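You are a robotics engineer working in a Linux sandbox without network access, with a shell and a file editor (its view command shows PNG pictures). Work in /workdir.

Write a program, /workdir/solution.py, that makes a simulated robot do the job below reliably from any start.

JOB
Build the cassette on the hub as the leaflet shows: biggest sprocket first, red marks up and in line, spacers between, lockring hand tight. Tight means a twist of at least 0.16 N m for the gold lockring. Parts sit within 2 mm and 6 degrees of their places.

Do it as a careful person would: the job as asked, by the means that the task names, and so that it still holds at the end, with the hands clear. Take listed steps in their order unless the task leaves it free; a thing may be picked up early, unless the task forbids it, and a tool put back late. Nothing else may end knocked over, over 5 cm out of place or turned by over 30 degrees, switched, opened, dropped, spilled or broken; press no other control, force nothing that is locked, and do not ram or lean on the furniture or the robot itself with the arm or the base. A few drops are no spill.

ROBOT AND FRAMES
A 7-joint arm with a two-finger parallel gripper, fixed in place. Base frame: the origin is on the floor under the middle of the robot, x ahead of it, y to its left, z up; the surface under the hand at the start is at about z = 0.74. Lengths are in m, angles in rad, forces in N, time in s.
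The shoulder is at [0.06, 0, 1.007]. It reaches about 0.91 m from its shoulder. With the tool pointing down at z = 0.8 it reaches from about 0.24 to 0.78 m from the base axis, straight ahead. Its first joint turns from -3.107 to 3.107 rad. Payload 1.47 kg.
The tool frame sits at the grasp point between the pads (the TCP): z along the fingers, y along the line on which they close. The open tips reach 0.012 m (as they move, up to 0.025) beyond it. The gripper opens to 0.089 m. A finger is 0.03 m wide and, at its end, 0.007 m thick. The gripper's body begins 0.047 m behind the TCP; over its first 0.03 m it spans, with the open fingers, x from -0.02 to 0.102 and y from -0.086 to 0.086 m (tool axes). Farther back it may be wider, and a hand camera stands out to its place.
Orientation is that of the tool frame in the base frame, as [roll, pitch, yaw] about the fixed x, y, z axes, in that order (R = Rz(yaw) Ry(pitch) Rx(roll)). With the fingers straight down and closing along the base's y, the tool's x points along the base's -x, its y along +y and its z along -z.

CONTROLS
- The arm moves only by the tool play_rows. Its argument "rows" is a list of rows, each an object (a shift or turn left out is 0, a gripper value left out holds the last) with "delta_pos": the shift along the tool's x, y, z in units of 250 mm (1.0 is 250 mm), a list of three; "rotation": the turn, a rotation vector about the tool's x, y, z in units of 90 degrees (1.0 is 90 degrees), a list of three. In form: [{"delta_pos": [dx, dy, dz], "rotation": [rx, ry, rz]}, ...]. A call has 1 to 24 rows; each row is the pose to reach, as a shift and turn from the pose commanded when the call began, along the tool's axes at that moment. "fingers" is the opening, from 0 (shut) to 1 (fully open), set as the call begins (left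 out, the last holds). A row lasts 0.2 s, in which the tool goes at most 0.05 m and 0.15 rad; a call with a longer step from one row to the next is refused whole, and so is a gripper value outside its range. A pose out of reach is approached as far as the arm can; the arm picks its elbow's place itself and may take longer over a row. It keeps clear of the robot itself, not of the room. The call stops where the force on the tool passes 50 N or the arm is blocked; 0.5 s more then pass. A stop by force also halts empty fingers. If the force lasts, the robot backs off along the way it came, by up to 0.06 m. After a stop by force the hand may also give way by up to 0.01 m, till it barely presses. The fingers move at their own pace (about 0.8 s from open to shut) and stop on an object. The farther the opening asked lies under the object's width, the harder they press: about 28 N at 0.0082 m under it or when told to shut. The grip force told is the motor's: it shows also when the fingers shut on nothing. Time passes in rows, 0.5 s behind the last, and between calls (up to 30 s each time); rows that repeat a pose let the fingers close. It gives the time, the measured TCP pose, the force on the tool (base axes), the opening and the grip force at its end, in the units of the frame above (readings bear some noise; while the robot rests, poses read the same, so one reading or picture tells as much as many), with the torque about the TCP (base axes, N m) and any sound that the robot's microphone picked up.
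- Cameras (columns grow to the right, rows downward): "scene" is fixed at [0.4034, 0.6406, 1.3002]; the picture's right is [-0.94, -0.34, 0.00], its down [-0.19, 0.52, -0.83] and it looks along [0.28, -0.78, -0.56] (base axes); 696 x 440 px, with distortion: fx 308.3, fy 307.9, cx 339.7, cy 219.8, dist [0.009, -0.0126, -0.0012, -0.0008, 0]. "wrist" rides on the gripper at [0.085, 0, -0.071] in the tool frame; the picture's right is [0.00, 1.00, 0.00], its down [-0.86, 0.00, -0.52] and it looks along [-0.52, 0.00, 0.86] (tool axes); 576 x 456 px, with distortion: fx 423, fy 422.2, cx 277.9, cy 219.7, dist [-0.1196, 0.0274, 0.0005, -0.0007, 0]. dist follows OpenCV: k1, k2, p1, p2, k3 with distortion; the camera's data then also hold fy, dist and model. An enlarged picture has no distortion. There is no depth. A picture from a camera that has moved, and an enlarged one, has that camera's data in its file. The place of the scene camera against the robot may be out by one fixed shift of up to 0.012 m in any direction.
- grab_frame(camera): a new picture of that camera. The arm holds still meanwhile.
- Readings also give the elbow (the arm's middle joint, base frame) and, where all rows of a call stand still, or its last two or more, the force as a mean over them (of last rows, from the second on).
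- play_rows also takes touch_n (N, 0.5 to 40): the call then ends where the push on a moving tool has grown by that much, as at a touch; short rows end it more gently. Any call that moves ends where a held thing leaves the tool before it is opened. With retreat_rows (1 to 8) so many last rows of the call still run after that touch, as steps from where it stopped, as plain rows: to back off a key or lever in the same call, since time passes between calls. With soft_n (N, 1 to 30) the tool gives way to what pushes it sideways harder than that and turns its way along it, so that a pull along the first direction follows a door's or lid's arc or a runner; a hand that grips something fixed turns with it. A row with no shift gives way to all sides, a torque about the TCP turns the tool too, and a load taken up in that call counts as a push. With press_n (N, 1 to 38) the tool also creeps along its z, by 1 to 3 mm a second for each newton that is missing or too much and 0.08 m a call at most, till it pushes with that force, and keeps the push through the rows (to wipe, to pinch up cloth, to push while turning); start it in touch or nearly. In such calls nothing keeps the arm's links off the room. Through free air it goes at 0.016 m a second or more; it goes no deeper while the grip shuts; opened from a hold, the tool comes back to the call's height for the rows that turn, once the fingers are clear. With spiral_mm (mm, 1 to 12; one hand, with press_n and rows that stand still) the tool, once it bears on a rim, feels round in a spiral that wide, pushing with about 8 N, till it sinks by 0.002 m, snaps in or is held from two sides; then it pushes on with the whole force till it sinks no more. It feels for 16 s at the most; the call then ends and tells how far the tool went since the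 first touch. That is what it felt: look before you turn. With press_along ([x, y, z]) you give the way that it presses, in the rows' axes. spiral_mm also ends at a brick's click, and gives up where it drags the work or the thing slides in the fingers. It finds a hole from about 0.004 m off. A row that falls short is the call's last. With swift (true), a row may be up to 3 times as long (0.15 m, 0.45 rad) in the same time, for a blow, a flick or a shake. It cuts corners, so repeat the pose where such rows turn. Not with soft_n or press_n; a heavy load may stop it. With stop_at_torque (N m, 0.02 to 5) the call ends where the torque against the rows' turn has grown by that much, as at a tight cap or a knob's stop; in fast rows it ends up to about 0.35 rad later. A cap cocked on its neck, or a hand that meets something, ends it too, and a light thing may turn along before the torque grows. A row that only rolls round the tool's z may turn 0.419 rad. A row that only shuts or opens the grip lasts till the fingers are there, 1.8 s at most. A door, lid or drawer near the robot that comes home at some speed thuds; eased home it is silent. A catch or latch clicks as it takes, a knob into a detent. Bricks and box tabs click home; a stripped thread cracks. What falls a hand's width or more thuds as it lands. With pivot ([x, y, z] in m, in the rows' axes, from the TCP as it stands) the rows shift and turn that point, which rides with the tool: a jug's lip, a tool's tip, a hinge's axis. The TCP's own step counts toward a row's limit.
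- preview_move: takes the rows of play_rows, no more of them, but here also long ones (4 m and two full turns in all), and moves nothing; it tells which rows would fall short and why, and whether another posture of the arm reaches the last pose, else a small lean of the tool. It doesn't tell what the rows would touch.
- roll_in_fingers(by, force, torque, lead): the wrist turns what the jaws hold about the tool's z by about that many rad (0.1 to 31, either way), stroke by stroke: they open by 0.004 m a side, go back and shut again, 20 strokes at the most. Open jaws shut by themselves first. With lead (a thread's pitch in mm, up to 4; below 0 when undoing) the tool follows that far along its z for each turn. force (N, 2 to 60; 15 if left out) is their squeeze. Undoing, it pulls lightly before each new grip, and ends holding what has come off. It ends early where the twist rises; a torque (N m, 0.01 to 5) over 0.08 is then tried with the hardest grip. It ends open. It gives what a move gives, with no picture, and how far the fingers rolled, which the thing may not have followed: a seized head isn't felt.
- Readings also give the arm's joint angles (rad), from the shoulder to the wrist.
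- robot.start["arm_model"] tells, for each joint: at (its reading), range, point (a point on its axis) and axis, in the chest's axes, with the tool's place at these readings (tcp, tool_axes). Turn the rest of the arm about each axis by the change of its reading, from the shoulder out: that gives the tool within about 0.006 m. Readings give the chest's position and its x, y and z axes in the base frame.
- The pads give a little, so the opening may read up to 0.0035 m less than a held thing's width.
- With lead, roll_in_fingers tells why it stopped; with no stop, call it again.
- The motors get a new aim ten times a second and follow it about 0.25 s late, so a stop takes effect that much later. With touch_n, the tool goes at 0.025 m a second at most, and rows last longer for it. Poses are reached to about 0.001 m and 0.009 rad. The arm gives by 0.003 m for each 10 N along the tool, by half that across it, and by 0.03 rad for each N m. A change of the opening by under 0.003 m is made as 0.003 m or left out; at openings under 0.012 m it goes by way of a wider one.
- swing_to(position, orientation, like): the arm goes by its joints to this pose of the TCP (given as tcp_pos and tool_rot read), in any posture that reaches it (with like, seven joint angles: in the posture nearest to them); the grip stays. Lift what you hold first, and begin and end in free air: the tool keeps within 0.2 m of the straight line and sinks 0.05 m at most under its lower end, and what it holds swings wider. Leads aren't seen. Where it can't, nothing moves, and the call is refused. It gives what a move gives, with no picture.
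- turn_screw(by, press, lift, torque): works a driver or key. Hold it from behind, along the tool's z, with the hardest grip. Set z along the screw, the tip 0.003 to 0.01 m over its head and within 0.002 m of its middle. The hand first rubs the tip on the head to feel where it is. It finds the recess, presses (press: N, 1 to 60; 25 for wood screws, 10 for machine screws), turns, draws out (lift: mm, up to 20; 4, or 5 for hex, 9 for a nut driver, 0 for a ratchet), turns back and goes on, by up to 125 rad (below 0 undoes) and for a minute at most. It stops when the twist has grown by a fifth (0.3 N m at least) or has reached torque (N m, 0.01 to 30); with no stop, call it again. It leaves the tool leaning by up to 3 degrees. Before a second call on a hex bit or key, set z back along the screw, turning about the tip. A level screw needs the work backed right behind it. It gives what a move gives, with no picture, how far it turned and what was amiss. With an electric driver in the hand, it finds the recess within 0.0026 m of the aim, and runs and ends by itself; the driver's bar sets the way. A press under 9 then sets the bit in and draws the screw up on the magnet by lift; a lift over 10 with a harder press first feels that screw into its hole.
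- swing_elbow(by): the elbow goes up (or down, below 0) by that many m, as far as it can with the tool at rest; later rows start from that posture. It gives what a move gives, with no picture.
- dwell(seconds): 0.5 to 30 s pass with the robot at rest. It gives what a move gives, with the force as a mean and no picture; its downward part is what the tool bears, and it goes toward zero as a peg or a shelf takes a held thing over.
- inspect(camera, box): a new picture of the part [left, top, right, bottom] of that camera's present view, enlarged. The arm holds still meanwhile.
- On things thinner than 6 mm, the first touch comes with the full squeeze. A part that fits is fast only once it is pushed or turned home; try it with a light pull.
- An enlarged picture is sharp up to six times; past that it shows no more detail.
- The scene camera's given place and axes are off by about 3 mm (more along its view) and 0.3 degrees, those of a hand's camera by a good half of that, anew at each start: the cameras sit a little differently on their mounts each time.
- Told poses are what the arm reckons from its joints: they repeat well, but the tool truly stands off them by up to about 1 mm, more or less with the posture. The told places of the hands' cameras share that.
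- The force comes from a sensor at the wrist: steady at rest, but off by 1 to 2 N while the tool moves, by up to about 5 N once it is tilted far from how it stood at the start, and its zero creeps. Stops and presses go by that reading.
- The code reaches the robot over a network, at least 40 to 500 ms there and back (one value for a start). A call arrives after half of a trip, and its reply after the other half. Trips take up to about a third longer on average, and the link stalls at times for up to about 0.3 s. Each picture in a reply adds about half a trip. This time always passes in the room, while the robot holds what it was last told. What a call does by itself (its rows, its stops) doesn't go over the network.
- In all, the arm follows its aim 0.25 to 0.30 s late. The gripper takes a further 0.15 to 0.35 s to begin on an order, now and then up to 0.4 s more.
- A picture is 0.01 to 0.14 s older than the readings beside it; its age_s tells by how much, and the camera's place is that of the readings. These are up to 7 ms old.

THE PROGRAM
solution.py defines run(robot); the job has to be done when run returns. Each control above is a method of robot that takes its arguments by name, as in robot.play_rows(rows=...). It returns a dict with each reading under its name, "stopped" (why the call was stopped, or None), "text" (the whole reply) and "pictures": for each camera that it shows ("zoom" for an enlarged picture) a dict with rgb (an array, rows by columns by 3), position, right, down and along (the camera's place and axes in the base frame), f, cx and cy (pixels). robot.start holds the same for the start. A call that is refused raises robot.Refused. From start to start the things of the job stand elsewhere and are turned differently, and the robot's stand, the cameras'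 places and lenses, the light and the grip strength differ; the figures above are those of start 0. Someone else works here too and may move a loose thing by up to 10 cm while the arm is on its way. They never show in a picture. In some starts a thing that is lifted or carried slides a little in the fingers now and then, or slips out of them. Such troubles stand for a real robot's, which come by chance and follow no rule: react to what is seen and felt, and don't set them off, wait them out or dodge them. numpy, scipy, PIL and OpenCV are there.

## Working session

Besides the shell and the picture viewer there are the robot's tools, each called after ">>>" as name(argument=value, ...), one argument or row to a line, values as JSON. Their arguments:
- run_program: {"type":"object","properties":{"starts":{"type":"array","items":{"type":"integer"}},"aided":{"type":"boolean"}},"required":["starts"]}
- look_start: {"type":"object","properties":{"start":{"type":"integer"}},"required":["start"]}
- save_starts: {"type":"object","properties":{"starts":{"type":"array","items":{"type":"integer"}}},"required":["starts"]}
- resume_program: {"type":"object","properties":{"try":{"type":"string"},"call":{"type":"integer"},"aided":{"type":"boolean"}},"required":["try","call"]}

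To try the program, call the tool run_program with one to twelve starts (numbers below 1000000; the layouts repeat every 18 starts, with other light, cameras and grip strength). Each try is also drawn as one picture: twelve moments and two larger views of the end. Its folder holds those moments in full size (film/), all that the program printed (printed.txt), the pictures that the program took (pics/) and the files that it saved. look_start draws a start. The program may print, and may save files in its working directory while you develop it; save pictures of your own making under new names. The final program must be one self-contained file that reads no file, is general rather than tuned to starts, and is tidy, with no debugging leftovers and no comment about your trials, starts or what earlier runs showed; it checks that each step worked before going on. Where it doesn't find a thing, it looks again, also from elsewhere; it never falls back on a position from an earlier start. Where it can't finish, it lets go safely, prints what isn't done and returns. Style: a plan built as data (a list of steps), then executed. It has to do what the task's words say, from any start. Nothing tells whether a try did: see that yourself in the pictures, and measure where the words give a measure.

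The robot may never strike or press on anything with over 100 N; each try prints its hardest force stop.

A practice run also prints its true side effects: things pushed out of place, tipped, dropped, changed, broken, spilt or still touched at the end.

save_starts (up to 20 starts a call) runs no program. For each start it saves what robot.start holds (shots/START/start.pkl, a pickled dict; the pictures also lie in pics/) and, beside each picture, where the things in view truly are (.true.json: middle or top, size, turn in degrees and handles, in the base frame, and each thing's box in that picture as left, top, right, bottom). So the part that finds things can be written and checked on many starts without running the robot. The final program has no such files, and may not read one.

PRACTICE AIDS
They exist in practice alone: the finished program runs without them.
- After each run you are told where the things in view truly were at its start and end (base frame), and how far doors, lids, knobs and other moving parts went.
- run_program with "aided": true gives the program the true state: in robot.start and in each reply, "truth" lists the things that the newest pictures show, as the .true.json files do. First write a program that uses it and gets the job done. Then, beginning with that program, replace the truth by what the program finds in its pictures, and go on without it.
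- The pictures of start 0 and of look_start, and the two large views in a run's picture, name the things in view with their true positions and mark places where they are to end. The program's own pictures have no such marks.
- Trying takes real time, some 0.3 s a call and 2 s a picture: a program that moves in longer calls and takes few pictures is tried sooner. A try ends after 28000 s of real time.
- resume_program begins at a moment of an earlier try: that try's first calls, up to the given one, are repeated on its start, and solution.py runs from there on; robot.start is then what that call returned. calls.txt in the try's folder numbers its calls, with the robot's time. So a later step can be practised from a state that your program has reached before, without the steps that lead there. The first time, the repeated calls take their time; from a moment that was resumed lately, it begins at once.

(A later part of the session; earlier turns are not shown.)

>>> run_program(
  starts=[9,10,11,12,13,14,15,16,17],
)

```text
start 9: the program ran to its end; ended at 18 s after 11 calls; force stops 0; side effects: none; picture: runs/014_start9/film.png
truly, at the start (base frame, m): twenty-one tooth sprocket middle [0.202, 0.349, 0.777], turned -62.0 degrees; blue spacer middle [0.406, 0.102, 0.771], turned -44.0 degrees; nineteen tooth sprocket middle [0.279, 0.265, 0.777], turned -59.0 degrees; blue spacer middle [0.452, 0.057, 0.771], turned -44.0 degrees; seventeen tooth sprocket middle [0.35, 0.192, 0.777], turned -23.0 degrees; blue spacer middle [0.498, 0.013, 0.771], turned -44.0 degrees; sixteen tooth sprocket middle [0.279, 0.429, 0.777], turned -74.0 degrees; blue spacer middle [0.45, 0.148, 0.771], turned -44.0 degrees; fifteen tooth sprocket middle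 [0.343, 0.352, 0.777], turned -38.0 degrees; blue spacer middle [0.496, 0.103, 0.771], turned -44.0 degrees; fourteen tooth sprocket middle [0.411, 0.275, 0.777], turned -29.0 degrees; blue spacer middle [0.542, 0.059, 0.771], turned -44.0 degrees; thirteen tooth sprocket middle [0.351, 0.49, 0.777], turned -67.0 degrees; blue spacer middle [0.494, 0.194, 0.771], turned -44.0 degrees; twelve tooth sprocket middle [0.414, 0.417, 0.777], turned -76.0 degrees; blue spacer middle [0.541, 0.15, 0.771], turned -44.0 degrees
truly, at the end (base frame, m): twenty-one tooth sprocket middle [0.202, 0.349, 0.777], turned -62.0 degrees; blue spacer middle [0.406, 0.102, 0.771], turned -44.0 degrees; nineteen tooth sprocket middle [0.279, 0.265, 0.777], turned -59.0 degrees; blue spacer middle [0.452, 0.057, 0.771], turned -44.0 degrees; seventeen tooth sprocket middle [0.35, 0.192, 0.777], turned -23.0 degrees; blue spacer middle [0.498, 0.013, 0.771], turned -44.0 degrees; sixteen tooth sprocket middle [0.279, 0.429, 0.777], turned -74.0 degrees; blue spacer middle [0.45, 0.148, 0.771], turned -44.0 degrees; fifteen tooth sprocket middle [0.343, 0.352, 0.777], turned -38.0 degrees; blue spacer middle [0.496, 0.103, 0.771], turned -44.0 degrees; fourteen tooth sprocket middle [0.411, 0.275, 0.777], turned -29.0 degrees; blue spacer middle [0.542, 0.059, 0.771], turned -44.0 degrees; thirteen tooth sprocket middle [0.351, 0.49, 0.777], turned -67.0 degrees; blue spacer middle [0.494, 0.194, 0.771], turned -44.0 degrees; twelve tooth sprocket middle [0.414, 0.417, 0.777], turned -76.0 degrees; blue spacer middle [0.541, 0.15, 0.771], turned -44.0 degrees
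   note: ['mean force: [-0.41, -0.17, -0.6]']
az 80 t 5.0 p [ 141.9  462.7 1080.5] err [ 0.29 -0.16  0.5   1.17 -2.23  3.53] F [-0.4, -0.2, -0.5] T [0.02, -0.03, 0.0] w 0.0888 g 0.0 None
[1.318, -0.017, -0.051, 1.751, 0.258, 1.445, -1.74]
   note: ['mean force: [0.02, -0.61, -0.41]']
az 50 t 8.0 p [ 361.9  360.5 1080. ] err [-0.21  0.46  0.   -0.75 -3.29 -0.87] F [-0.4, -0.4, -0.5] T [0.07, -0.04, -0.03] w 0.0888 g 0.1 None
[1.021, -0.017, -0.272, 1.752, 0.253, 1.442, -1.731]
   note: ['mean force: [0.03, -0.88, -0.33]']
az 20 t 11.0 p [ 501.3  160.5 1080.1] err [-0.36 -0.25  0.1   2.29  2.47  0.55] F [-0.3, -0.4, -0.3] T [0.07, -0.04, -0.02] w 0.0888 g 0.0 None
[0.73, -0.017, -0.506, 1.749, 0.255, 1.449, -1.733]
   note: ['mean force: [-0.16, -0.59, -0.07]']
az -10 t 14.0 p [ 522.   -81.7 1080.2] err [-0.86 -0.09  0.2   2.24  1.17  0.15] F [-0.2, -0.1, -0.1] T [0.01, -0.03, -0.01] w 0.0888 g 0.1 None
[0.436, -0.023, -0.733, 1.751, 0.246, 1.445, -1.728]
   note: ['mean force: [-0.19, -0.35, 0.38]']
az -40 t 17.1 p [ 419.7 -302.2 1079.6] err [-0.34 -0.09 -0.4   1.16 -1.72 -0.82] F [0.1, -0.1, 0.2] T [0.0, 0.02, 0.01] w 0.0888 g 0.1 None
[0.257, -0.035, -1.065, 1.754, 0.232, 1.438, -1.716]

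start 10: the program ran to its end; ended at 16 s after 11 calls; force stops 0; side effects: none; picture: runs/014_start10/film.png
truly, at the start (base frame, m): twenty-one tooth sprocket middle [0.272, 0.349, 0.777], turned -62.0 degrees; blue spacer middle [0.468, 0.096, 0.771], turned -42.0 degrees; nineteen tooth sprocket middle [0.35, 0.265, 0.777], turned -59.0 degrees; blue spacer middle [0.516, 0.053, 0.771], turned -42.0 degrees; seventeen tooth sprocket middle [0.421, 0.192, 0.777], turned -23.0 degrees; blue spacer middle [0.563, 0.011, 0.771], turned -42.0 degrees; sixteen tooth sprocket middle [0.35, 0.429, 0.777], turned -74.0 degrees; blue spacer middle [0.511, 0.144, 0.771], turned -42.0 degrees; fifteen tooth sprocket middle [0.414, 0.352, 0.777], turned -38.0 degrees; blue spacer middle [0.559, 0.101, 0.771], turned -42.0 degrees; fourteen tooth sprocket middle [0.481, 0.275, 0.777], turned -29.0 degrees; blue spacer middle [0.606, 0.058, 0.771], turned -42.0 degrees; thirteen tooth sprocket middle [0.422, 0.49, 0.777], turned -67.0 degrees; blue spacer middle [0.554, 0.191, 0.771], turned -42.0 degrees; twelve tooth sprocket middle [0.484, 0.417, 0.777], turned -76.0 degrees; blue spacer middle [0.602, 0.148, 0.771], turned -42.0 degrees
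truly, at the end (base frame, m): twenty-one tooth sprocket middle [0.272, 0.349, 0.777], turned -62.0 degrees; blue spacer middle [0.468, 0.096, 0.771], turned -42.0 degrees; nineteen tooth sprocket middle [0.35, 0.265, 0.777], turned -59.0 degrees; blue spacer middle [0.516, 0.053, 0.771], turned -42.0 degrees; seventeen tooth sprocket middle [0.421, 0.192, 0.777], turned -23.0 degrees; blue spacer middle [0.563, 0.011, 0.771], turned -42.0 degrees; sixteen tooth sprocket middle [0.35, 0.429, 0.777], turned -74.0 degrees; blue spacer middle [0.511, 0.144, 0.771], turned -42.0 degrees; fifteen tooth sprocket middle [0.414, 0.352, 0.777], turned -38.0 degrees; blue spacer middle [0.559, 0.101, 0.771], turned -42.0 degrees; fourteen tooth sprocket middle [0.481, 0.275, 0.777], turned -29.0 degrees; blue spacer middle [0.606, 0.058, 0.771], turned -42.0 degrees; thirteen tooth sprocket middle [0.422, 0.49, 0.777], turned -67.0 degrees; blue spacer middle [0.554, 0.191, 0.771], turned -42.0 degrees; twelve tooth sprocket middle [0.484, 0.417, 0.777], turned -76.0 degrees; blue spacer middle [0.602, 0.148, 0.771], turned -42.0 degrees
   note: ['mean force: [0.02, 0.33, 0.3]']
az 80 t 2.8 p [ 141.6  462.8 1079.9] err [-0.01 -0.06 -0.1  -1.86 -1.71  3.35] F [0.1, 0.3, 0.2] T [-0.03, 0.01, 0.0] w 0.0888 g 0.1 None
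[1.365, -0.014, -0.094, 1.745, 0.257, 1.45, -1.738]
   note: ['mean force: [0.45, 0.17, 0.16]']
az 50 t 5.9 p [ 362.6  359.5 1080.1] err [ 0.49 -0.54  0.1  -1.18  0.99 -0.05] F [0.1, 0.2, 0.3] T [-0.03, 0.01, 0.0] w 0.0888 g 0.1 None
[1.061, -0.016, -0.316, 1.749, 0.255, 1.447, -1.733]
   note: ['mean force: [0.29, 0.04, 0.16]']
az 20 t 9.0 p [ 502.1  160.5 1079.9] err [ 0.44 -0.25 -0.1  -2.57 -4.64  1.22] F [0.1, 0.6, -0.3] T [-0.07, 0.01, 0.01] w 0.0888 g 0.1 None
[0.771, -0.021, -0.543, 1.752, 0.248, 1.442, -1.73]
   note: ['mean force: [0.27, 0.01, 0.36]']
az -10 t 12.1 p [ 522.9  -81.7 1079.8] err [ 0.04 -0.09 -0.2   2.07  0.22  4.89] F [0.2, 0.3, 0.4] T [-0.06, 0.03, 0.0] w 0.0888 g 0.1 None
[0.476, -0.021, -0.771, 1.749, 0.248, 1.445, -1.733]
   note: ['mean force: [-0.33, 0.14, 0.16]']
az -40 t 15.1 p [ 419.2 -302.5 1080.3] err [-0.84 -0.39  0.3  -0.55  2.46  3.74] F [-0.1, 0.8, 0.2] T [-0.11, -0.01, -0.03] w 0.0888 g 0.0 None
[0.321, -0.037, -1.127, 1.749, 0.225, 1.443, -1.716]

start 11: the program ran to its end; ended at 13 s after 11 calls; force stops 0; side effects: none; picture: runs/014_start11/film.png
truly, at the start (base frame, m): twenty-one tooth sprocket middle [0.364, 0.379, 0.777], turned -64.0 degrees; blue spacer middle [0.574, 0.151, 0.771], turned -43.0 degrees; nineteen tooth sprocket middle [0.438, 0.293, 0.777], turned -62.0 degrees; blue spacer middle [0.621, 0.108, 0.771], turned -43.0 degrees; seventeen tooth sprocket middle [0.505, 0.216, 0.777], turned -26.0 degrees; blue spacer middle [0.668, 0.064, 0.771], turned -43.0 degrees; sixteen tooth sprocket middle [0.445, 0.457, 0.777], turned -76.0 degrees; blue spacer middle [0.618, 0.198, 0.771], turned -43.0 degrees; fifteen tooth sprocket middle [0.505, 0.376, 0.777], turned -40.0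 degrees; blue spacer middle [0.665, 0.155, 0.771], turned -43.0 degrees; fourteen tooth sprocket middle [0.57, 0.297, 0.777], turned -32.0 degrees; blue spacer middle [0.711, 0.111, 0.771], turned -43.0 degrees; thirteen tooth sprocket middle [0.52, 0.514, 0.777], turned -69.0 degrees; blue spacer middle [0.661, 0.245, 0.771], turned -43.0 degrees; twelve tooth sprocket middle [0.579, 0.438, 0.777], turned -79.0 degrees; blue spacer middle [0.708, 0.202, 0.771], turned -43.0 degrees
truly, at the end (base frame, m): twenty-one tooth sprocket middle [0.364, 0.379, 0.777], turned -64.0 degrees; nineteen tooth sprocket middle [0.438, 0.293, 0.777], turned -62.0 degrees; seventeen tooth sprocket middle [0.505, 0.216, 0.777], turned -26.0 degrees; fifteen tooth sprocket middle [0.505, 0.376, 0.777], turned -40.0 degrees; fourteen tooth sprocket middle [0.57, 0.297, 0.777], turned -32.0 degrees; twelve tooth sprocket middle [0.579, 0.438, 0.777], turned -79.0 degrees
   note: ['mean force: [-0.05, 0.11, 0.13]']
az 80 t 3.0 p [ 141.8  463.  1080. ] err [ 0.19  0.14  0.    1.52 -0.27 -0.47] F [-0.1, 0.2, 0.0] T [-0.02, -0.02, 0.01] w 0.0888 g 0.0 None
[1.33, -0.016, -0.063, 1.751, 0.258, 1.445, -1.737]
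   note: ['mean force: [0.36, -0.23, 0.08]']
az 50 t 5.5 p [ 362.6  359.4 1080.2] err [ 0.49 -0.64  0.2   3.11  1.31 -1.87] F [-0.1, -0.3, 0.3] T [0.03, -0.02, -0.01] w 0.0888 g 0.1 None
[1.031, -0.017, -0.286, 1.752, 0.258, 1.443, -1.735]
   note: ['mean force: [0.28, -0.43, 0.16]']
az 20 t 8.0 p [ 502.1  160.4 1079.9] err [ 0.44 -0.35 -0.1   2.4  -0.76 -2.27] F [-0.1, -0.1, 0.0] T [0.01, -0.01, -0.01] w 0.0888 g 0.0 None
[0.74, -0.019, -0.517, 1.751, 0.251, 1.443, -1.73]
   note: ['mean force: [0.2, -0.6, 0.02]']
az -10 t 10.5 p [ 522.7  -81.8 1079.9] err [-0.16 -0.19 -0.1  -2.57 -3.08  2.82] F [0.0, 0.0, 0.1] T [0.0, 0.02, -0.01] w 0.0888 g 0.2 None
[0.45, -0.026, -0.742, 1.756, 0.241, 1.436, -1.726]
   note: ['mean force: [-0.26, -0.6, -0.02]']
az -40 t 12.9 p [ 420.  -302.1 1079.6] err [-0.04  0.01 -0.4  -2.23 -2.66  1.41] F [0.0, -0.2, 0.4] T [0.02, 0.02, 0.0] w 0.0888 g 0.1 None
[0.171, -0.033, -0.981, 1.754, 0.234, 1.436, -1.719]

start 12: the program ran to its end; ended at 14 s after 11 calls; force stops 0; side effects: none; picture: runs/014_start12/film.png
truly, at the start (base frame, m): twenty-one tooth sprocket middle [0.272, 0.349, 0.777], turned -62.0 degrees; blue spacer middle [0.475, 0.107, 0.771], turned -46.0 degrees; nineteen tooth sprocket middle [0.35, 0.265, 0.777], turned -59.0 degrees; blue spacer middle [0.52, 0.061, 0.771], turned -46.0 degrees; seventeen tooth sprocket middle [0.421, 0.192, 0.777], turned -23.0 degrees; blue spacer middle [0.564, 0.015, 0.771], turned -46.0 degrees; sixteen tooth sprocket middle [0.35, 0.429, 0.777], turned -74.0 degrees; blue spacer middle [0.521, 0.151, 0.771], turned -46.0 degrees; fifteen tooth sprocket middle [0.414, 0.352, 0.777], turned -38.0 degrees; blue spacer middle [0.566, 0.106, 0.771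], turned -46.0 degrees; fourteen tooth sprocket middle [0.481, 0.275, 0.777], turned -29.0 degrees; blue spacer middle [0.61, 0.06, 0.771], turned -46.0 degrees; thirteen tooth sprocket middle [0.422, 0.49, 0.777], turned -67.0 degrees; blue spacer middle [0.567, 0.196, 0.771], turned -46.0 degrees; twelve tooth sprocket middle [0.484, 0.417, 0.777], turned -76.0 degrees; blue spacer middle [0.611, 0.15, 0.771], turned -46.0 degrees
truly, at the end (base frame, m): twenty-one tooth sprocket middle [0.272, 0.349, 0.777], turned -62.0 degrees; blue spacer middle [0.475, 0.107, 0.771], turned -46.0 degrees; nineteen tooth sprocket middle [0.35, 0.265, 0.777], turned -59.0 degrees; blue spacer middle [0.52, 0.061, 0.771], turned -46.0 degrees; seventeen tooth sprocket middle [0.421, 0.192, 0.777], turned -23.0 degrees; blue spacer middle [0.564, 0.015, 0.771], turned -46.0 degrees; sixteen tooth sprocket middle [0.35, 0.429, 0.777], turned -74.0 degrees; blue spacer middle [0.521, 0.151, 0.771], turned -46.0 degrees; fifteen tooth sprocket middle [0.414, 0.352, 0.777], turned -38.0 degrees; blue spacer middle [0.566, 0.106, 0.771], turned -46.0 degrees; fourteen tooth sprocket middle [0.481, 0.275, 0.777], turned -29.0 degrees; thirteen tooth sprocket middle [0.422, 0.49, 0.777], turned -67.0 degrees; blue spacer middle [0.567, 0.196, 0.771], turned -46.0 degrees; twelve tooth sprocket middle [0.484, 0.417, 0.777], turned -76.0 degrees; blue spacer middle [0.611, 0.15, 0.771], turned -46.0 degrees; eleven tooth sprocket middle [0.545, 0.345, 0.777], turned -61.0 degrees
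   note: ['mean force: [-0.18, -0.13, 0.1]']
az 80 t 4.6 p [ 141.2  462.5 1080.2] err [-0.41 -0.36  0.2  -1.86 -1.7  -0.65] F [-0.1, 0.0, 0.1] T [0.0, -0.03, 0.01] w 0.0888 g 0.2 None
[0.831, -0.017, 0.433, 1.749, 0.265, 1.449, -1.74]
   note: ['mean force: [0.43, -0.04, 0.08]']
az 50 t 6.8 p [ 362.4  360.  1079.5] err [ 0.29 -0.04 -0.5   1.37 -3.76 -1.38] F [-0.3, 0.0, 0.0] T [0.0, -0.03, -0.01] w 0.0888 g 0.0 None
[0.564, -0.019, 0.178, 1.754, 0.262, 1.442, -1.74]
   note: ['mean force: [0.3, -0.44, 0.13]']
az 20 t 9.1 p [ 501.3  160.6 1080.3] err [-0.36 -0.15  0.3  -3.06  2.58 -0.94] F [0.0, -0.1, 0.2] T [0.01, -0.01, 0.01] w 0.0888 g 0.0 None
[0.298, -0.014, -0.077, 1.745, 0.257, 1.452, -1.733]
   note: ['mean force: [0.08, -0.39, 0.16]']
az -10 t 11.3 p [ 522.9  -82.1 1080.3] err [ 0.04 -0.49  0.3   2.57  3.07  0.66] F [-0.1, 0.1, 0.2] T [0.0, -0.01, -0.01] w 0.0888 g 0.1 None
[0.031, -0.012, -0.333, 1.744, 0.257, 1.452, -1.735]
   note: ['mean force: [-0.26, -0.55, 0.12]']
az -40 t 13.6 p [ 419.8 -302.4 1080.2] err [-0.24 -0.29  0.2  -4.38 -2.12  2.16] F [0.0, -0.1, 0.2] T [0.01, -0.01, 0.0] w 0.0888 g 0.2 None
[-0.23, -0.023, -0.59, 1.754, 0.248, 1.44, -1.731]

start 13: the program ran to its end; ended at 14 s after 11 calls; force stops 0; side effects: none; picture: runs/014_start13/film.png
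truly, at the start (base frame, m): twenty-one tooth sprocket middle [0.263, 0.416, 0.777], turned -60.0 degrees; blue spacer middle [0.488, 0.19, 0.771], turned -43.0 degrees; nineteen tooth sprocket middle [0.342, 0.334, 0.777], turned -58.0 degrees; blue spacer middle [0.534, 0.146, 0.771], turned -43.0 degrees; seventeen tooth sprocket middle [0.414, 0.262, 0.777], turned -22.0 degrees; blue spacer middle [0.581, 0.102, 0.771], turned -43.0 degrees; sixteen tooth sprocket middle [0.339, 0.498, 0.777], turned -72.0 degrees; blue spacer middle [0.532, 0.237, 0.771], turned -43.0 degrees; fifteen tooth sprocket middle [0.404, 0.422, 0.777], turned -37.0 degrees; blue spacer middle [0.578, 0.193, 0.771], turned -43.0 degrees; fourteen tooth sprocket middle [0.473, 0.347, 0.777], turned -28.0 degrees; blue spacer middle [0.625, 0.149, 0.771], turned -43.0 degrees; thirteen tooth sprocket middle [0.41, 0.561, 0.777], turned -66.0 degrees; blue spacer middle [0.576, 0.283, 0.771], turned -43.0 degrees; twelve tooth sprocket middle [0.473, 0.488, 0.777], turned -75.0 degrees; blue spacer middle [0.622, 0.239, 0.771], turned -43.0 degrees
truly, at the end (base frame, m): twenty-one tooth sprocket middle [0.263, 0.416, 0.777], turned -60.0 degrees; blue spacer middle [0.488, 0.19, 0.771], turned -43.0 degrees; nineteen tooth sprocket middle [0.342, 0.334, 0.777], turned -58.0 degrees; blue spacer middle [0.534, 0.146, 0.771], turned -43.0 degrees; seventeen tooth sprocket middle [0.414, 0.262, 0.777], turned -22.0 degrees; blue spacer middle [0.581, 0.102, 0.771], turned -43.0 degrees; sixteen tooth sprocket middle [0.339, 0.498, 0.777], turned -72.0 degrees; blue spacer middle [0.532, 0.237, 0.771], turned -43.0 degrees; fifteen tooth sprocket middle [0.404, 0.422, 0.777],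 turned -37.0 degrees; blue spacer middle [0.578, 0.193, 0.771], turned -43.0 degrees; fourteen tooth sprocket middle [0.473, 0.347, 0.777], turned -28.0 degrees; blue spacer middle [0.625, 0.149, 0.771], turned -43.0 degrees; thirteen tooth sprocket middle [0.41, 0.561, 0.777], turned -66.0 degrees; blue spacer middle [0.576, 0.283, 0.771], turned -43.0 degrees; twelve tooth sprocket middle [0.473, 0.488, 0.777], turned -75.0 degrees; blue spacer middle [0.622, 0.239, 0.771], turned -43.0 degrees
   note: ['mean force: [-0.16, -0.16, 0.05]']
az 80 t 4.4 p [ 141.5  463.  1080.1] err [-0.11  0.14  0.1   3.76  1.38  4.01] F [0.0, -0.1, 0.0] T [0.01, 0.0, 0.0] w 0.0887 g 0.0 None
[0.986, -0.017, 0.278, 1.751, 0.267, 1.447, -1.747]
   note: ['mean force: [0.17, -0.4, 0.43]']
az 50 t 6.7 p [ 361.9  359.8 1079.9] err [-0.21 -0.24 -0.1   0.85  1.9  -1.31] F [-0.2, -0.4, 0.3] T [0.04, -0.03, -0.02] w 0.0887 g 0.1 None
[0.709, -0.017, 0.033, 1.751, 0.262, 1.447, -1.737]
   note: ['mean force: [0.1, -0.36, 0.17]']
az 20 t 8.9 p [ 501.3  160.3 1079.8] err [-0.36 -0.45 -0.2   5.22  0.27 -0.28] F [-0.1, -0.3, 0.1] T [0.03, -0.01, 0.0] w 0.0887 g 0.1 None
[0.435, -0.019, -0.215, 1.754, 0.26, 1.443, -1.738]
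   note: ['mean force: [-0.23, -0.46, 0.25]']
az -10 t 11.2 p [ 523.   -82.  1079.7] err [ 0.14 -0.39 -0.3  -0.59 -3.42  3.81] F [0.0, 0.1, 0.1] T [-0.02, 0.01, -0.01] w 0.0887 g 0.1 None
[0.161, -0.019, -0.461, 1.752, 0.251, 1.44, -1.737]
   note: ['mean force: [-0.56, -0.34, 0.22]']
az -40 t 13.5 p [ 419.7 -302.1 1080.1] err [-0.34  0.01  0.1  -1.9   0.85 -1.82] F [-0.5, 0.1, 0.2] T [-0.01, -0.07, -0.02] w 0.0887 g 0.1 None
[-0.106, -0.023, -0.71, 1.752, 0.243, 1.442, -1.724]

start 14: the program ran to its end; ended at 12 s after 11 calls; force stops 0; side effects: none; picture: runs/014_start14/film.png
truly, at the start (base frame, m): twenty-one tooth sprocket middle [0.366, 0.376, 0.777], turned -66.0 degrees; blue spacer middle [0.578, 0.138, 0.771], turned -43.0 degrees; nineteen tooth sprocket middle [0.437, 0.287, 0.777], turned -64.0 degrees; blue spacer middle [0.625, 0.094, 0.771], turned -43.0 degrees; seventeen tooth sprocket middle [0.502, 0.209, 0.777], turned -27.0 degrees; blue spacer middle [0.672, 0.05, 0.771], turned -43.0 degrees; sixteen tooth sprocket middle [0.45, 0.451, 0.777], turned -78.0 degrees; blue spacer middle [0.621, 0.184, 0.771], turned -43.0 degrees; fifteen tooth sprocket middle [0.507, 0.368, 0.777], turned -42.0 degrees; blue spacer middle [0.668, 0.141, 0.771], turned -43.0 degrees; fourteen tooth sprocket middle [0.569, 0.287, 0.777], turned -33.0 degrees; blue spacer middle [0.715, 0.097, 0.771], turned -43.0 degrees; thirteen tooth sprocket middle [0.526, 0.506, 0.777], turned -71.0 degrees; blue spacer middle [0.665, 0.231, 0.771], turned -43.0 degrees; twelve tooth sprocket middle [0.583, 0.428, 0.777], turned -81.0 degrees; blue spacer middle [0.712, 0.188, 0.771], turned -43.0 degrees
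truly, at the end (base frame, m): twenty-one tooth sprocket middle [0.366, 0.376, 0.777], turned -66.0 degrees; blue spacer middle [0.578, 0.138, 0.771], turned -43.0 degrees; nineteen tooth sprocket middle [0.437, 0.287, 0.777], turned -64.0 degrees; blue spacer middle [0.625, 0.094, 0.771], turned -43.0 degrees; seventeen tooth sprocket middle [0.502, 0.209, 0.777], turned -27.0 degrees; blue spacer middle [0.672, 0.05, 0.771], turned -43.0 degrees; sixteen tooth sprocket middle [0.45, 0.451, 0.777], turned -78.0 degrees; blue spacer middle [0.621, 0.184, 0.771], turned -43.0 degrees; fifteen tooth sprocket middle [0.507, 0.368, 0.777], turned -42.0 degrees; blue spacer middle [0.668, 0.141, 0.771], turned -43.0 degrees; fourteen tooth sprocket middle [0.569, 0.287, 0.777], turned -33.0 degrees; blue spacer middle [0.715, 0.097, 0.771], turned -43.0 degrees; thirteen tooth sprocket middle [0.526, 0.506, 0.777], turned -71.0 degrees; blue spacer middle [0.665, 0.231, 0.771], turned -43.0 degrees; twelve tooth sprocket middle [0.583, 0.428, 0.777], turned -81.0 degrees; blue spacer middle [0.712, 0.188, 0.771], turned -43.0 degrees
   note: ['mean force: [-0.42, 0.13, 0.01]']
az 80 t 2.3 p [ 141.5  463.1 1079.7] err [-0.11  0.24 -0.3   2.21  3.67 -0.47] F [-0.3, 0.2, -0.1] T [-0.03, -0.04, 0.01] w 0.0888 g 0.0 None
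[1.335, -0.016, -0.068, 1.751, 0.262, 1.445, -1.738]
   note: ['mean force: [-0.16, -0.19, -0.15]']
az 50 t 4.7 p [ 362.6  359.7 1080.2] err [ 0.49 -0.34  0.2   0.85  1.9  -3.31] F [-0.4, 0.0, -0.2] T [-0.01, -0.06, 0.0] w 0.0888 g 0.1 None
[1.035, -0.017, -0.291, 1.751, 0.257, 1.445, -1.733]
   note: ['mean force: [0.11, -0.31, 0.05]']
az 20 t 7.1 p [ 501.6  160.7 1079.9] err [-0.06 -0.05 -0.1   0.26 -3.6   3.22] F [-0.2, 0.0, -0.2] T [0.0, -0.04, -0.01] w 0.0888 g 0.0 None
[0.747, -0.023, -0.518, 1.754, 0.248, 1.44, -1.733]
   note: ['mean force: [-0.16, -0.5, 0.02]']
az -10 t 9.4 p [ 522.8  -82.4 1080.2] err [-0.06 -0.79  0.2   1.25  1.34  2.15] F [0.0, 0.1, -0.1] T [-0.02, -0.01, 0.0] w 0.0888 g 0.0 None
[0.45, -0.017, -0.749, 1.745, 0.25, 1.449, -1.733]
   note: ['mean force: [-0.29, -0.44, 0.16]']
az -40 t 11.8 p [ 419.6 -301.9 1080.4] err [-0.44  0.21  0.4   0.7   3.95 -0.74] F [-0.2, 0.3, 0.1] T [-0.05, -0.03, -0.01] w 0.0888 g 0.1 None
[0.305, -0.037, -1.112, 1.749, 0.225, 1.443, -1.709]

start 15: the program ran to its end; ended at 13 s after 11 calls; force stops 0; side effects: none; picture: runs/014_start15/film.png
truly, at the start (base frame, m): twenty-one tooth sprocket middle [0.322, 0.392, 0.777], turned -64.0 degrees; blue spacer middle [0.527, 0.134, 0.771], turned -37.0 degrees; nineteen tooth sprocket middle [0.396, 0.306, 0.777], turned -61.0 degrees; blue spacer middle [0.578, 0.095, 0.771], turned -37.0 degrees; seventeen tooth sprocket middle [0.464, 0.23, 0.777], turned -25.0 degrees; blue spacer middle [0.629, 0.057, 0.771], turned -37.0 degrees; sixteen tooth sprocket middle [0.403, 0.47, 0.777], turned -76.0 degrees; blue spacer middle [0.565, 0.185, 0.771], turned -37.0 degrees; fifteen tooth sprocket middle [0.463, 0.39, 0.777], turned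 -40.0 degrees; blue spacer middle [0.616, 0.147, 0.771], turned -37.0 degrees; fourteen tooth sprocket middle [0.528, 0.31, 0.777], turned -31.0 degrees; blue spacer middle [0.668, 0.109, 0.771], turned -37.0 degrees; thirteen tooth sprocket middle [0.477, 0.528, 0.777], turned -69.0 degrees; blue spacer middle [0.603, 0.236, 0.771], turned -37.0 degrees; twelve tooth sprocket middle [0.537, 0.452, 0.777], turned -78.0 degrees; blue spacer middle [0.654, 0.198, 0.771], turned -37.0 degrees
truly, at the end (base frame, m): twenty-one tooth sprocket middle [0.322, 0.392, 0.777], turned -64.0 degrees; blue spacer middle [0.527, 0.134, 0.771], turned -37.0 degrees; nineteen tooth sprocket middle [0.396, 0.306, 0.777], turned -61.0 degrees; blue spacer middle [0.578, 0.095, 0.771], turned -37.0 degrees; seventeen tooth sprocket middle [0.464, 0.23, 0.777], turned -25.0 degrees; blue spacer middle [0.629, 0.057, 0.771], turned -37.0 degrees; sixteen tooth sprocket middle [0.403, 0.47, 0.777], turned -76.0 degrees; blue spacer middle [0.565, 0.185, 0.771], turned -37.0 degrees; fifteen tooth sprocket middle [0.463, 0.39, 0.777], turned -40.0 degrees; blue spacer middle [0.616, 0.147, 0.771], turned -37.0 degrees; fourteen tooth sprocket middle [0.528, 0.31, 0.777], turned -31.0 degrees; blue spacer middle [0.668, 0.109, 0.771], turned -37.0 degrees; thirteen tooth sprocket middle [0.477, 0.528, 0.777], turned -69.0 degrees; blue spacer middle [0.603, 0.236, 0.771], turned -37.0 degrees; twelve tooth sprocket middle [0.537, 0.452, 0.777], turned -78.0 degrees; blue spacer middle [0.654, 0.198, 0.771], turned -37.0 degrees
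   note: ['mean force: [0.09, -0.05, 0.15]']
az 80 t 2.7 p [ 141.6  462.9 1079.7] err [-0.01  0.04 -0.3   1.17 -2.24 -2.47] F [0.2, 0.1, 0.2] T [-0.02, 0.01, 0.01] w 0.0888 g 0.1 None
[1.216, -0.019, 0.051, 1.754, 0.26, 1.442, -1.735]
   note: ['mean force: [0.58, 0.03, -0.02]']
az 50 t 5.2 p [ 362.1  359.5 1079.6] err [-0.01 -0.54 -0.4   3.95 -0.7   0.61] F [-0.1, 0.2, 0.1] T [-0.03, -0.01, 0.01] w 0.0888 g 0.1 None
[0.925, -0.019, -0.182, 1.754, 0.258, 1.442, -1.738]
   note: ['mean force: [0.27, -0.17, 0.14]']
az 20 t 7.8 p [ 502.2  160.5 1079.7] err [ 0.54 -0.25 -0.3  -0.53  1.45  0.55] F [-0.2, 0.4, 0.2] T [-0.07, -0.02, 0.01] w 0.0888 g 0.0 None
[0.639, -0.014, -0.417, 1.747, 0.253, 1.447, -1.733]
   note: ['mean force: [0.04, -0.4, 0.17]']
az -10 t 10.4 p [ 523.1  -81.9 1080. ] err [ 0.24 -0.29  0.    4.54  2.72  0.67] F [-0.1, 0.3, 0.2] T [-0.06, 0.0, 0.01] w 0.0888 g 0.0 None
[0.351, -0.014, -0.651, 1.744, 0.255, 1.45, -1.733]
   note: ['mean force: [-0.19, -0.21, 0.17]']
az -40 t 12.9 p [ 419.7 -302.2 1080.1] err [-0.34 -0.09  0.1   1.28 -1.58  3.23] F [-0.1, 0.2, 0.1] T [-0.03, -0.01, 0.0] w 0.0888 g 0.0 None
[0.075, -0.024, -0.892, 1.749, 0.243, 1.445, -1.728]

start 16: the program ran to its end; ended at 15 s after 11 calls; force stops 0; side effects: none; picture: runs/014_start16/film.png
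truly, at the start (base frame, m): twenty-one tooth sprocket middle [0.272, 0.349, 0.777], turned -62.0 degrees; blue spacer middle [0.494, 0.113, 0.771], turned -43.0 degrees; nineteen tooth sprocket middle [0.35, 0.265, 0.777], turned -59.0 degrees; blue spacer middle [0.541, 0.069, 0.771], turned -43.0 degrees; seventeen tooth sprocket middle [0.421, 0.192, 0.777], turned -23.0 degrees; blue spacer middle [0.588, 0.026, 0.771], turned -43.0 degrees; sixteen tooth sprocket middle [0.35, 0.429, 0.777], turned -74.0 degrees; blue spacer middle [0.537, 0.16, 0.771], turned -43.0 degrees; fifteen tooth sprocket middle [0.414, 0.352, 0.777], turned -38.0 degrees; blue spacer middle [0.584, 0.116, 0.771], turned -43.0 degrees; fourteen tooth sprocket middle [0.482, 0.275, 0.777], turned -29.0 degrees; blue spacer middle [0.631, 0.073, 0.771], turned -43.0 degrees; thirteen tooth sprocket middle [0.422, 0.49, 0.777], turned -67.0 degrees; blue spacer middle [0.581, 0.207, 0.771], turned -43.0 degrees; twelve tooth sprocket middle [0.484, 0.417, 0.777], turned -76.0 degrees; blue spacer middle [0.628, 0.163, 0.771], turned -43.0 degrees
truly, at the end (base frame, m): blue spacer middle [0.541, 0.069, 0.771], turned -43.0 degrees; blue spacer middle [0.588, 0.026, 0.771], turned -43.0 degrees; blue spacer middle [0.537, 0.16, 0.771], turned -43.0 degrees; fourteen tooth sprocket middle [0.482, 0.275, 0.777], turned -29.0 degrees; blue spacer middle [0.631, 0.073, 0.771], turned -43.0 degrees; blue spacer middle [0.581, 0.207, 0.771], turned -43.0 degrees; twelve tooth sprocket middle [0.484, 0.417, 0.777], turned -76.0 degrees; blue spacer middle [0.628, 0.163, 0.771], turned -43.0 degrees; eleven tooth sprocket middle [0.545, 0.344, 0.777], turned -61.0 degrees; gold lockring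 middle [0.675, 0.12, 0.756], turned -43.0 degrees
   note: ['mean force: [0.08, -0.03, 0.26]']
az 80 t 2.8 p [ 141.5  463.3 1079.7] err [-0.11  0.44 -0.3  -1.08 -2.86  4.09] F [0.1, 0.0, 0.1] T [0.01, 0.01, 0.0] w 0.0889 g 0.0 None
[1.428, -0.016, -0.157, 1.749, 0.253, 1.445, -1.735]
   note: ['mean force: [0.71, -0.28, 0.32]']
az 50 t 5.8 p [ 362.5  359.5 1080.1] err [ 0.39 -0.54  0.1   0.54 -1.76 -1.87] F [0.3, -0.1, 0.3] T [0.01, 0.03, 0.01] w 0.0889 g 0.1 None
[1.122, -0.019, -0.375, 1.751, 0.251, 1.443, -1.731]
   note: ['mean force: [0.66, -0.35, 0.36]']
az 20 t 8.7 p [ 502.1  160.4 1080.2] err [ 0.44 -0.35  0.2   2.62  1.57  5.29] F [0.4, 0.2, 0.2] T [-0.04, 0.05, 0.01] w 0.0889 g 0.0 None
[0.827, -0.016, -0.602, 1.747, 0.253, 1.447, -1.737]
   note: ['mean force: [0.26, -0.48, 0.34]']
az -10 t 11.6 p [ 522.7  -82.1 1080.2] err [-0.16 -0.49  0.2   0.6   3.42  0.66] F [0.2, -0.2, 0.3] T [0.01, 0.03, 0.01] w 0.0889 g 0.1 None
[0.642, -0.024, -0.934, 1.747, 0.239, 1.447, -1.723]
   note: ['mean force: [0.01, -0.64, 0.29]']
az -40 t 14.6 p [ 419.8 -302.5 1080.1] err [-0.24 -0.39  0.1   0.7   3.95  3.26] F [0.3, -0.3, 0.2] T [0.04, 0.04, 0.01] w 0.0889 g 0.1 None
[0.442, -0.04, -1.244, 1.747, 0.22, 1.443, -1.709]

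start 17: the program ran to its end; ended at 17 s after 11 calls; force stops 0; side effects: none; picture: runs/014_start17/film.png
truly, at the start (base frame, m): twenty-one tooth sprocket middle [0.272, 0.419, 0.777], turned -62.0 degrees; blue spacer middle [0.477, 0.173, 0.771], turned -45.0 degrees; nineteen tooth sprocket middle [0.35, 0.336, 0.777], turned -59.0 degrees; blue spacer middle [0.522, 0.128, 0.771], turned -45.0 degrees; seventeen tooth sprocket middle [0.421, 0.263, 0.777], turned -23.0 degrees; blue spacer middle [0.568, 0.083, 0.771], turned -45.0 degrees; sixteen tooth sprocket middle [0.35, 0.5, 0.777], turned -74.0 degrees; blue spacer middle [0.522, 0.219, 0.771], turned -45.0 degrees; fifteen tooth sprocket middle [0.414, 0.422, 0.777], turned -38.0 degrees; blue spacer middle [0.567, 0.173, 0.771], turned -45.0 degrees; fourteen tooth sprocket middle [0.481, 0.346, 0.777], turned -29.0 degrees; blue spacer middle [0.613, 0.128, 0.771], turned -45.0 degrees; thirteen tooth sprocket middle [0.422, 0.561, 0.777], turned -67.0 degrees; blue spacer middle [0.567, 0.264, 0.771], turned -45.0 degrees; twelve tooth sprocket middle [0.484, 0.487, 0.777], turned -76.0 degrees; blue spacer middle [0.612, 0.219, 0.771], turned -45.0 degrees
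truly, at the end (base frame, m): twenty-one tooth sprocket middle [0.272, 0.419, 0.777], turned -62.0 degrees; blue spacer middle [0.477, 0.173, 0.771], turned -45.0 degrees; nineteen tooth sprocket middle [0.35, 0.336, 0.777], turned -59.0 degrees; blue spacer middle [0.522, 0.128, 0.771], turned -45.0 degrees; seventeen tooth sprocket middle [0.421, 0.263, 0.777], turned -23.0 degrees; blue spacer middle [0.568, 0.083, 0.771], turned -45.0 degrees; sixteen tooth sprocket middle [0.35, 0.5, 0.777], turned -74.0 degrees; blue spacer middle [0.522, 0.219, 0.771], turned -45.0 degrees; fifteen tooth sprocket middle [0.414, 0.422, 0.777], turned -38.0 degrees; blue spacer middle [0.567, 0.173, 0.771], turned -45.0 degrees; fourteen tooth sprocket middle [0.481, 0.346, 0.777], turned -29.0 degrees; blue spacer middle [0.613, 0.128, 0.771], turned -45.0 degrees; thirteen tooth sprocket middle [0.422, 0.561, 0.777], turned -67.0 degrees; blue spacer middle [0.567, 0.264, 0.771], turned -45.0 degrees; twelve tooth sprocket middle [0.484, 0.487, 0.777], turned -76.0 degrees; blue spacer middle [0.612, 0.219, 0.771], turned -45.0 degrees
   note: ['mean force: [-0.01, 0.28, -0.41]']
az 80 t 4.7 p [ 141.4  463.1 1080.2] err [-0.21  0.24  0.2  -1.52  0.27  2.35] F [-0.1, 0.2, -0.4] T [-0.04, -0.02, 0.0] w 0.0888 g 0.1 None
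[0.972, -0.014, 0.293, 1.747, 0.264, 1.449, -1.74]
   note: ['mean force: [0.32, -0.07, -0.46]']
az 50 t 7.6 p [ 362.1  360.  1080.1] err [-0.01 -0.04  0.1   2.22  2.05  5.43] F [-0.1, 0.1, -0.5] T [0.0, 0.01, 0.0] w 0.0888 g 0.1 None
[0.696, -0.014, 0.045, 1.747, 0.264, 1.45, -1.745]
   note: ['mean force: [0.22, -0.35, -0.49]']
az 20 t 10.4 p [ 501.8  160.4 1079.7] err [ 0.14 -0.35 -0.3  -0.53  1.45  3.55] F [0.0, 0.1, -0.5] T [-0.01, 0.01, 0.0] w 0.0888 g 0.2 None
[0.422, -0.014, -0.202, 1.747, 0.257, 1.449, -1.738]
   note: ['mean force: [0.2, -0.67, -0.46]']
az -10 t 13.3 p [ 522.8  -81.6 1080.6] err [-0.06  0.01  0.6  -2.04 -0.04 -0.37] F [0.1, -0.1, -0.5] T [0.01, 0.03, 0.01] w 0.0888 g 0.1 None
[0.15, -0.017, -0.447, 1.749, 0.251, 1.445, -1.731]
   note: ['mean force: [-0.03, -0.78, -0.18]']
az -40 t 16.1 p [ 419.9 -302.4 1079.5] err [-0.14 -0.29 -0.5   3.43 -2.14 -1.51] F [0.1, -0.2, -0.2] T [0.01, 0.04, 0.02] w 0.0888 g 0.1 None
[-0.12, -0.019, -0.702, 1.751, 0.251, 1.443, -1.73]
```

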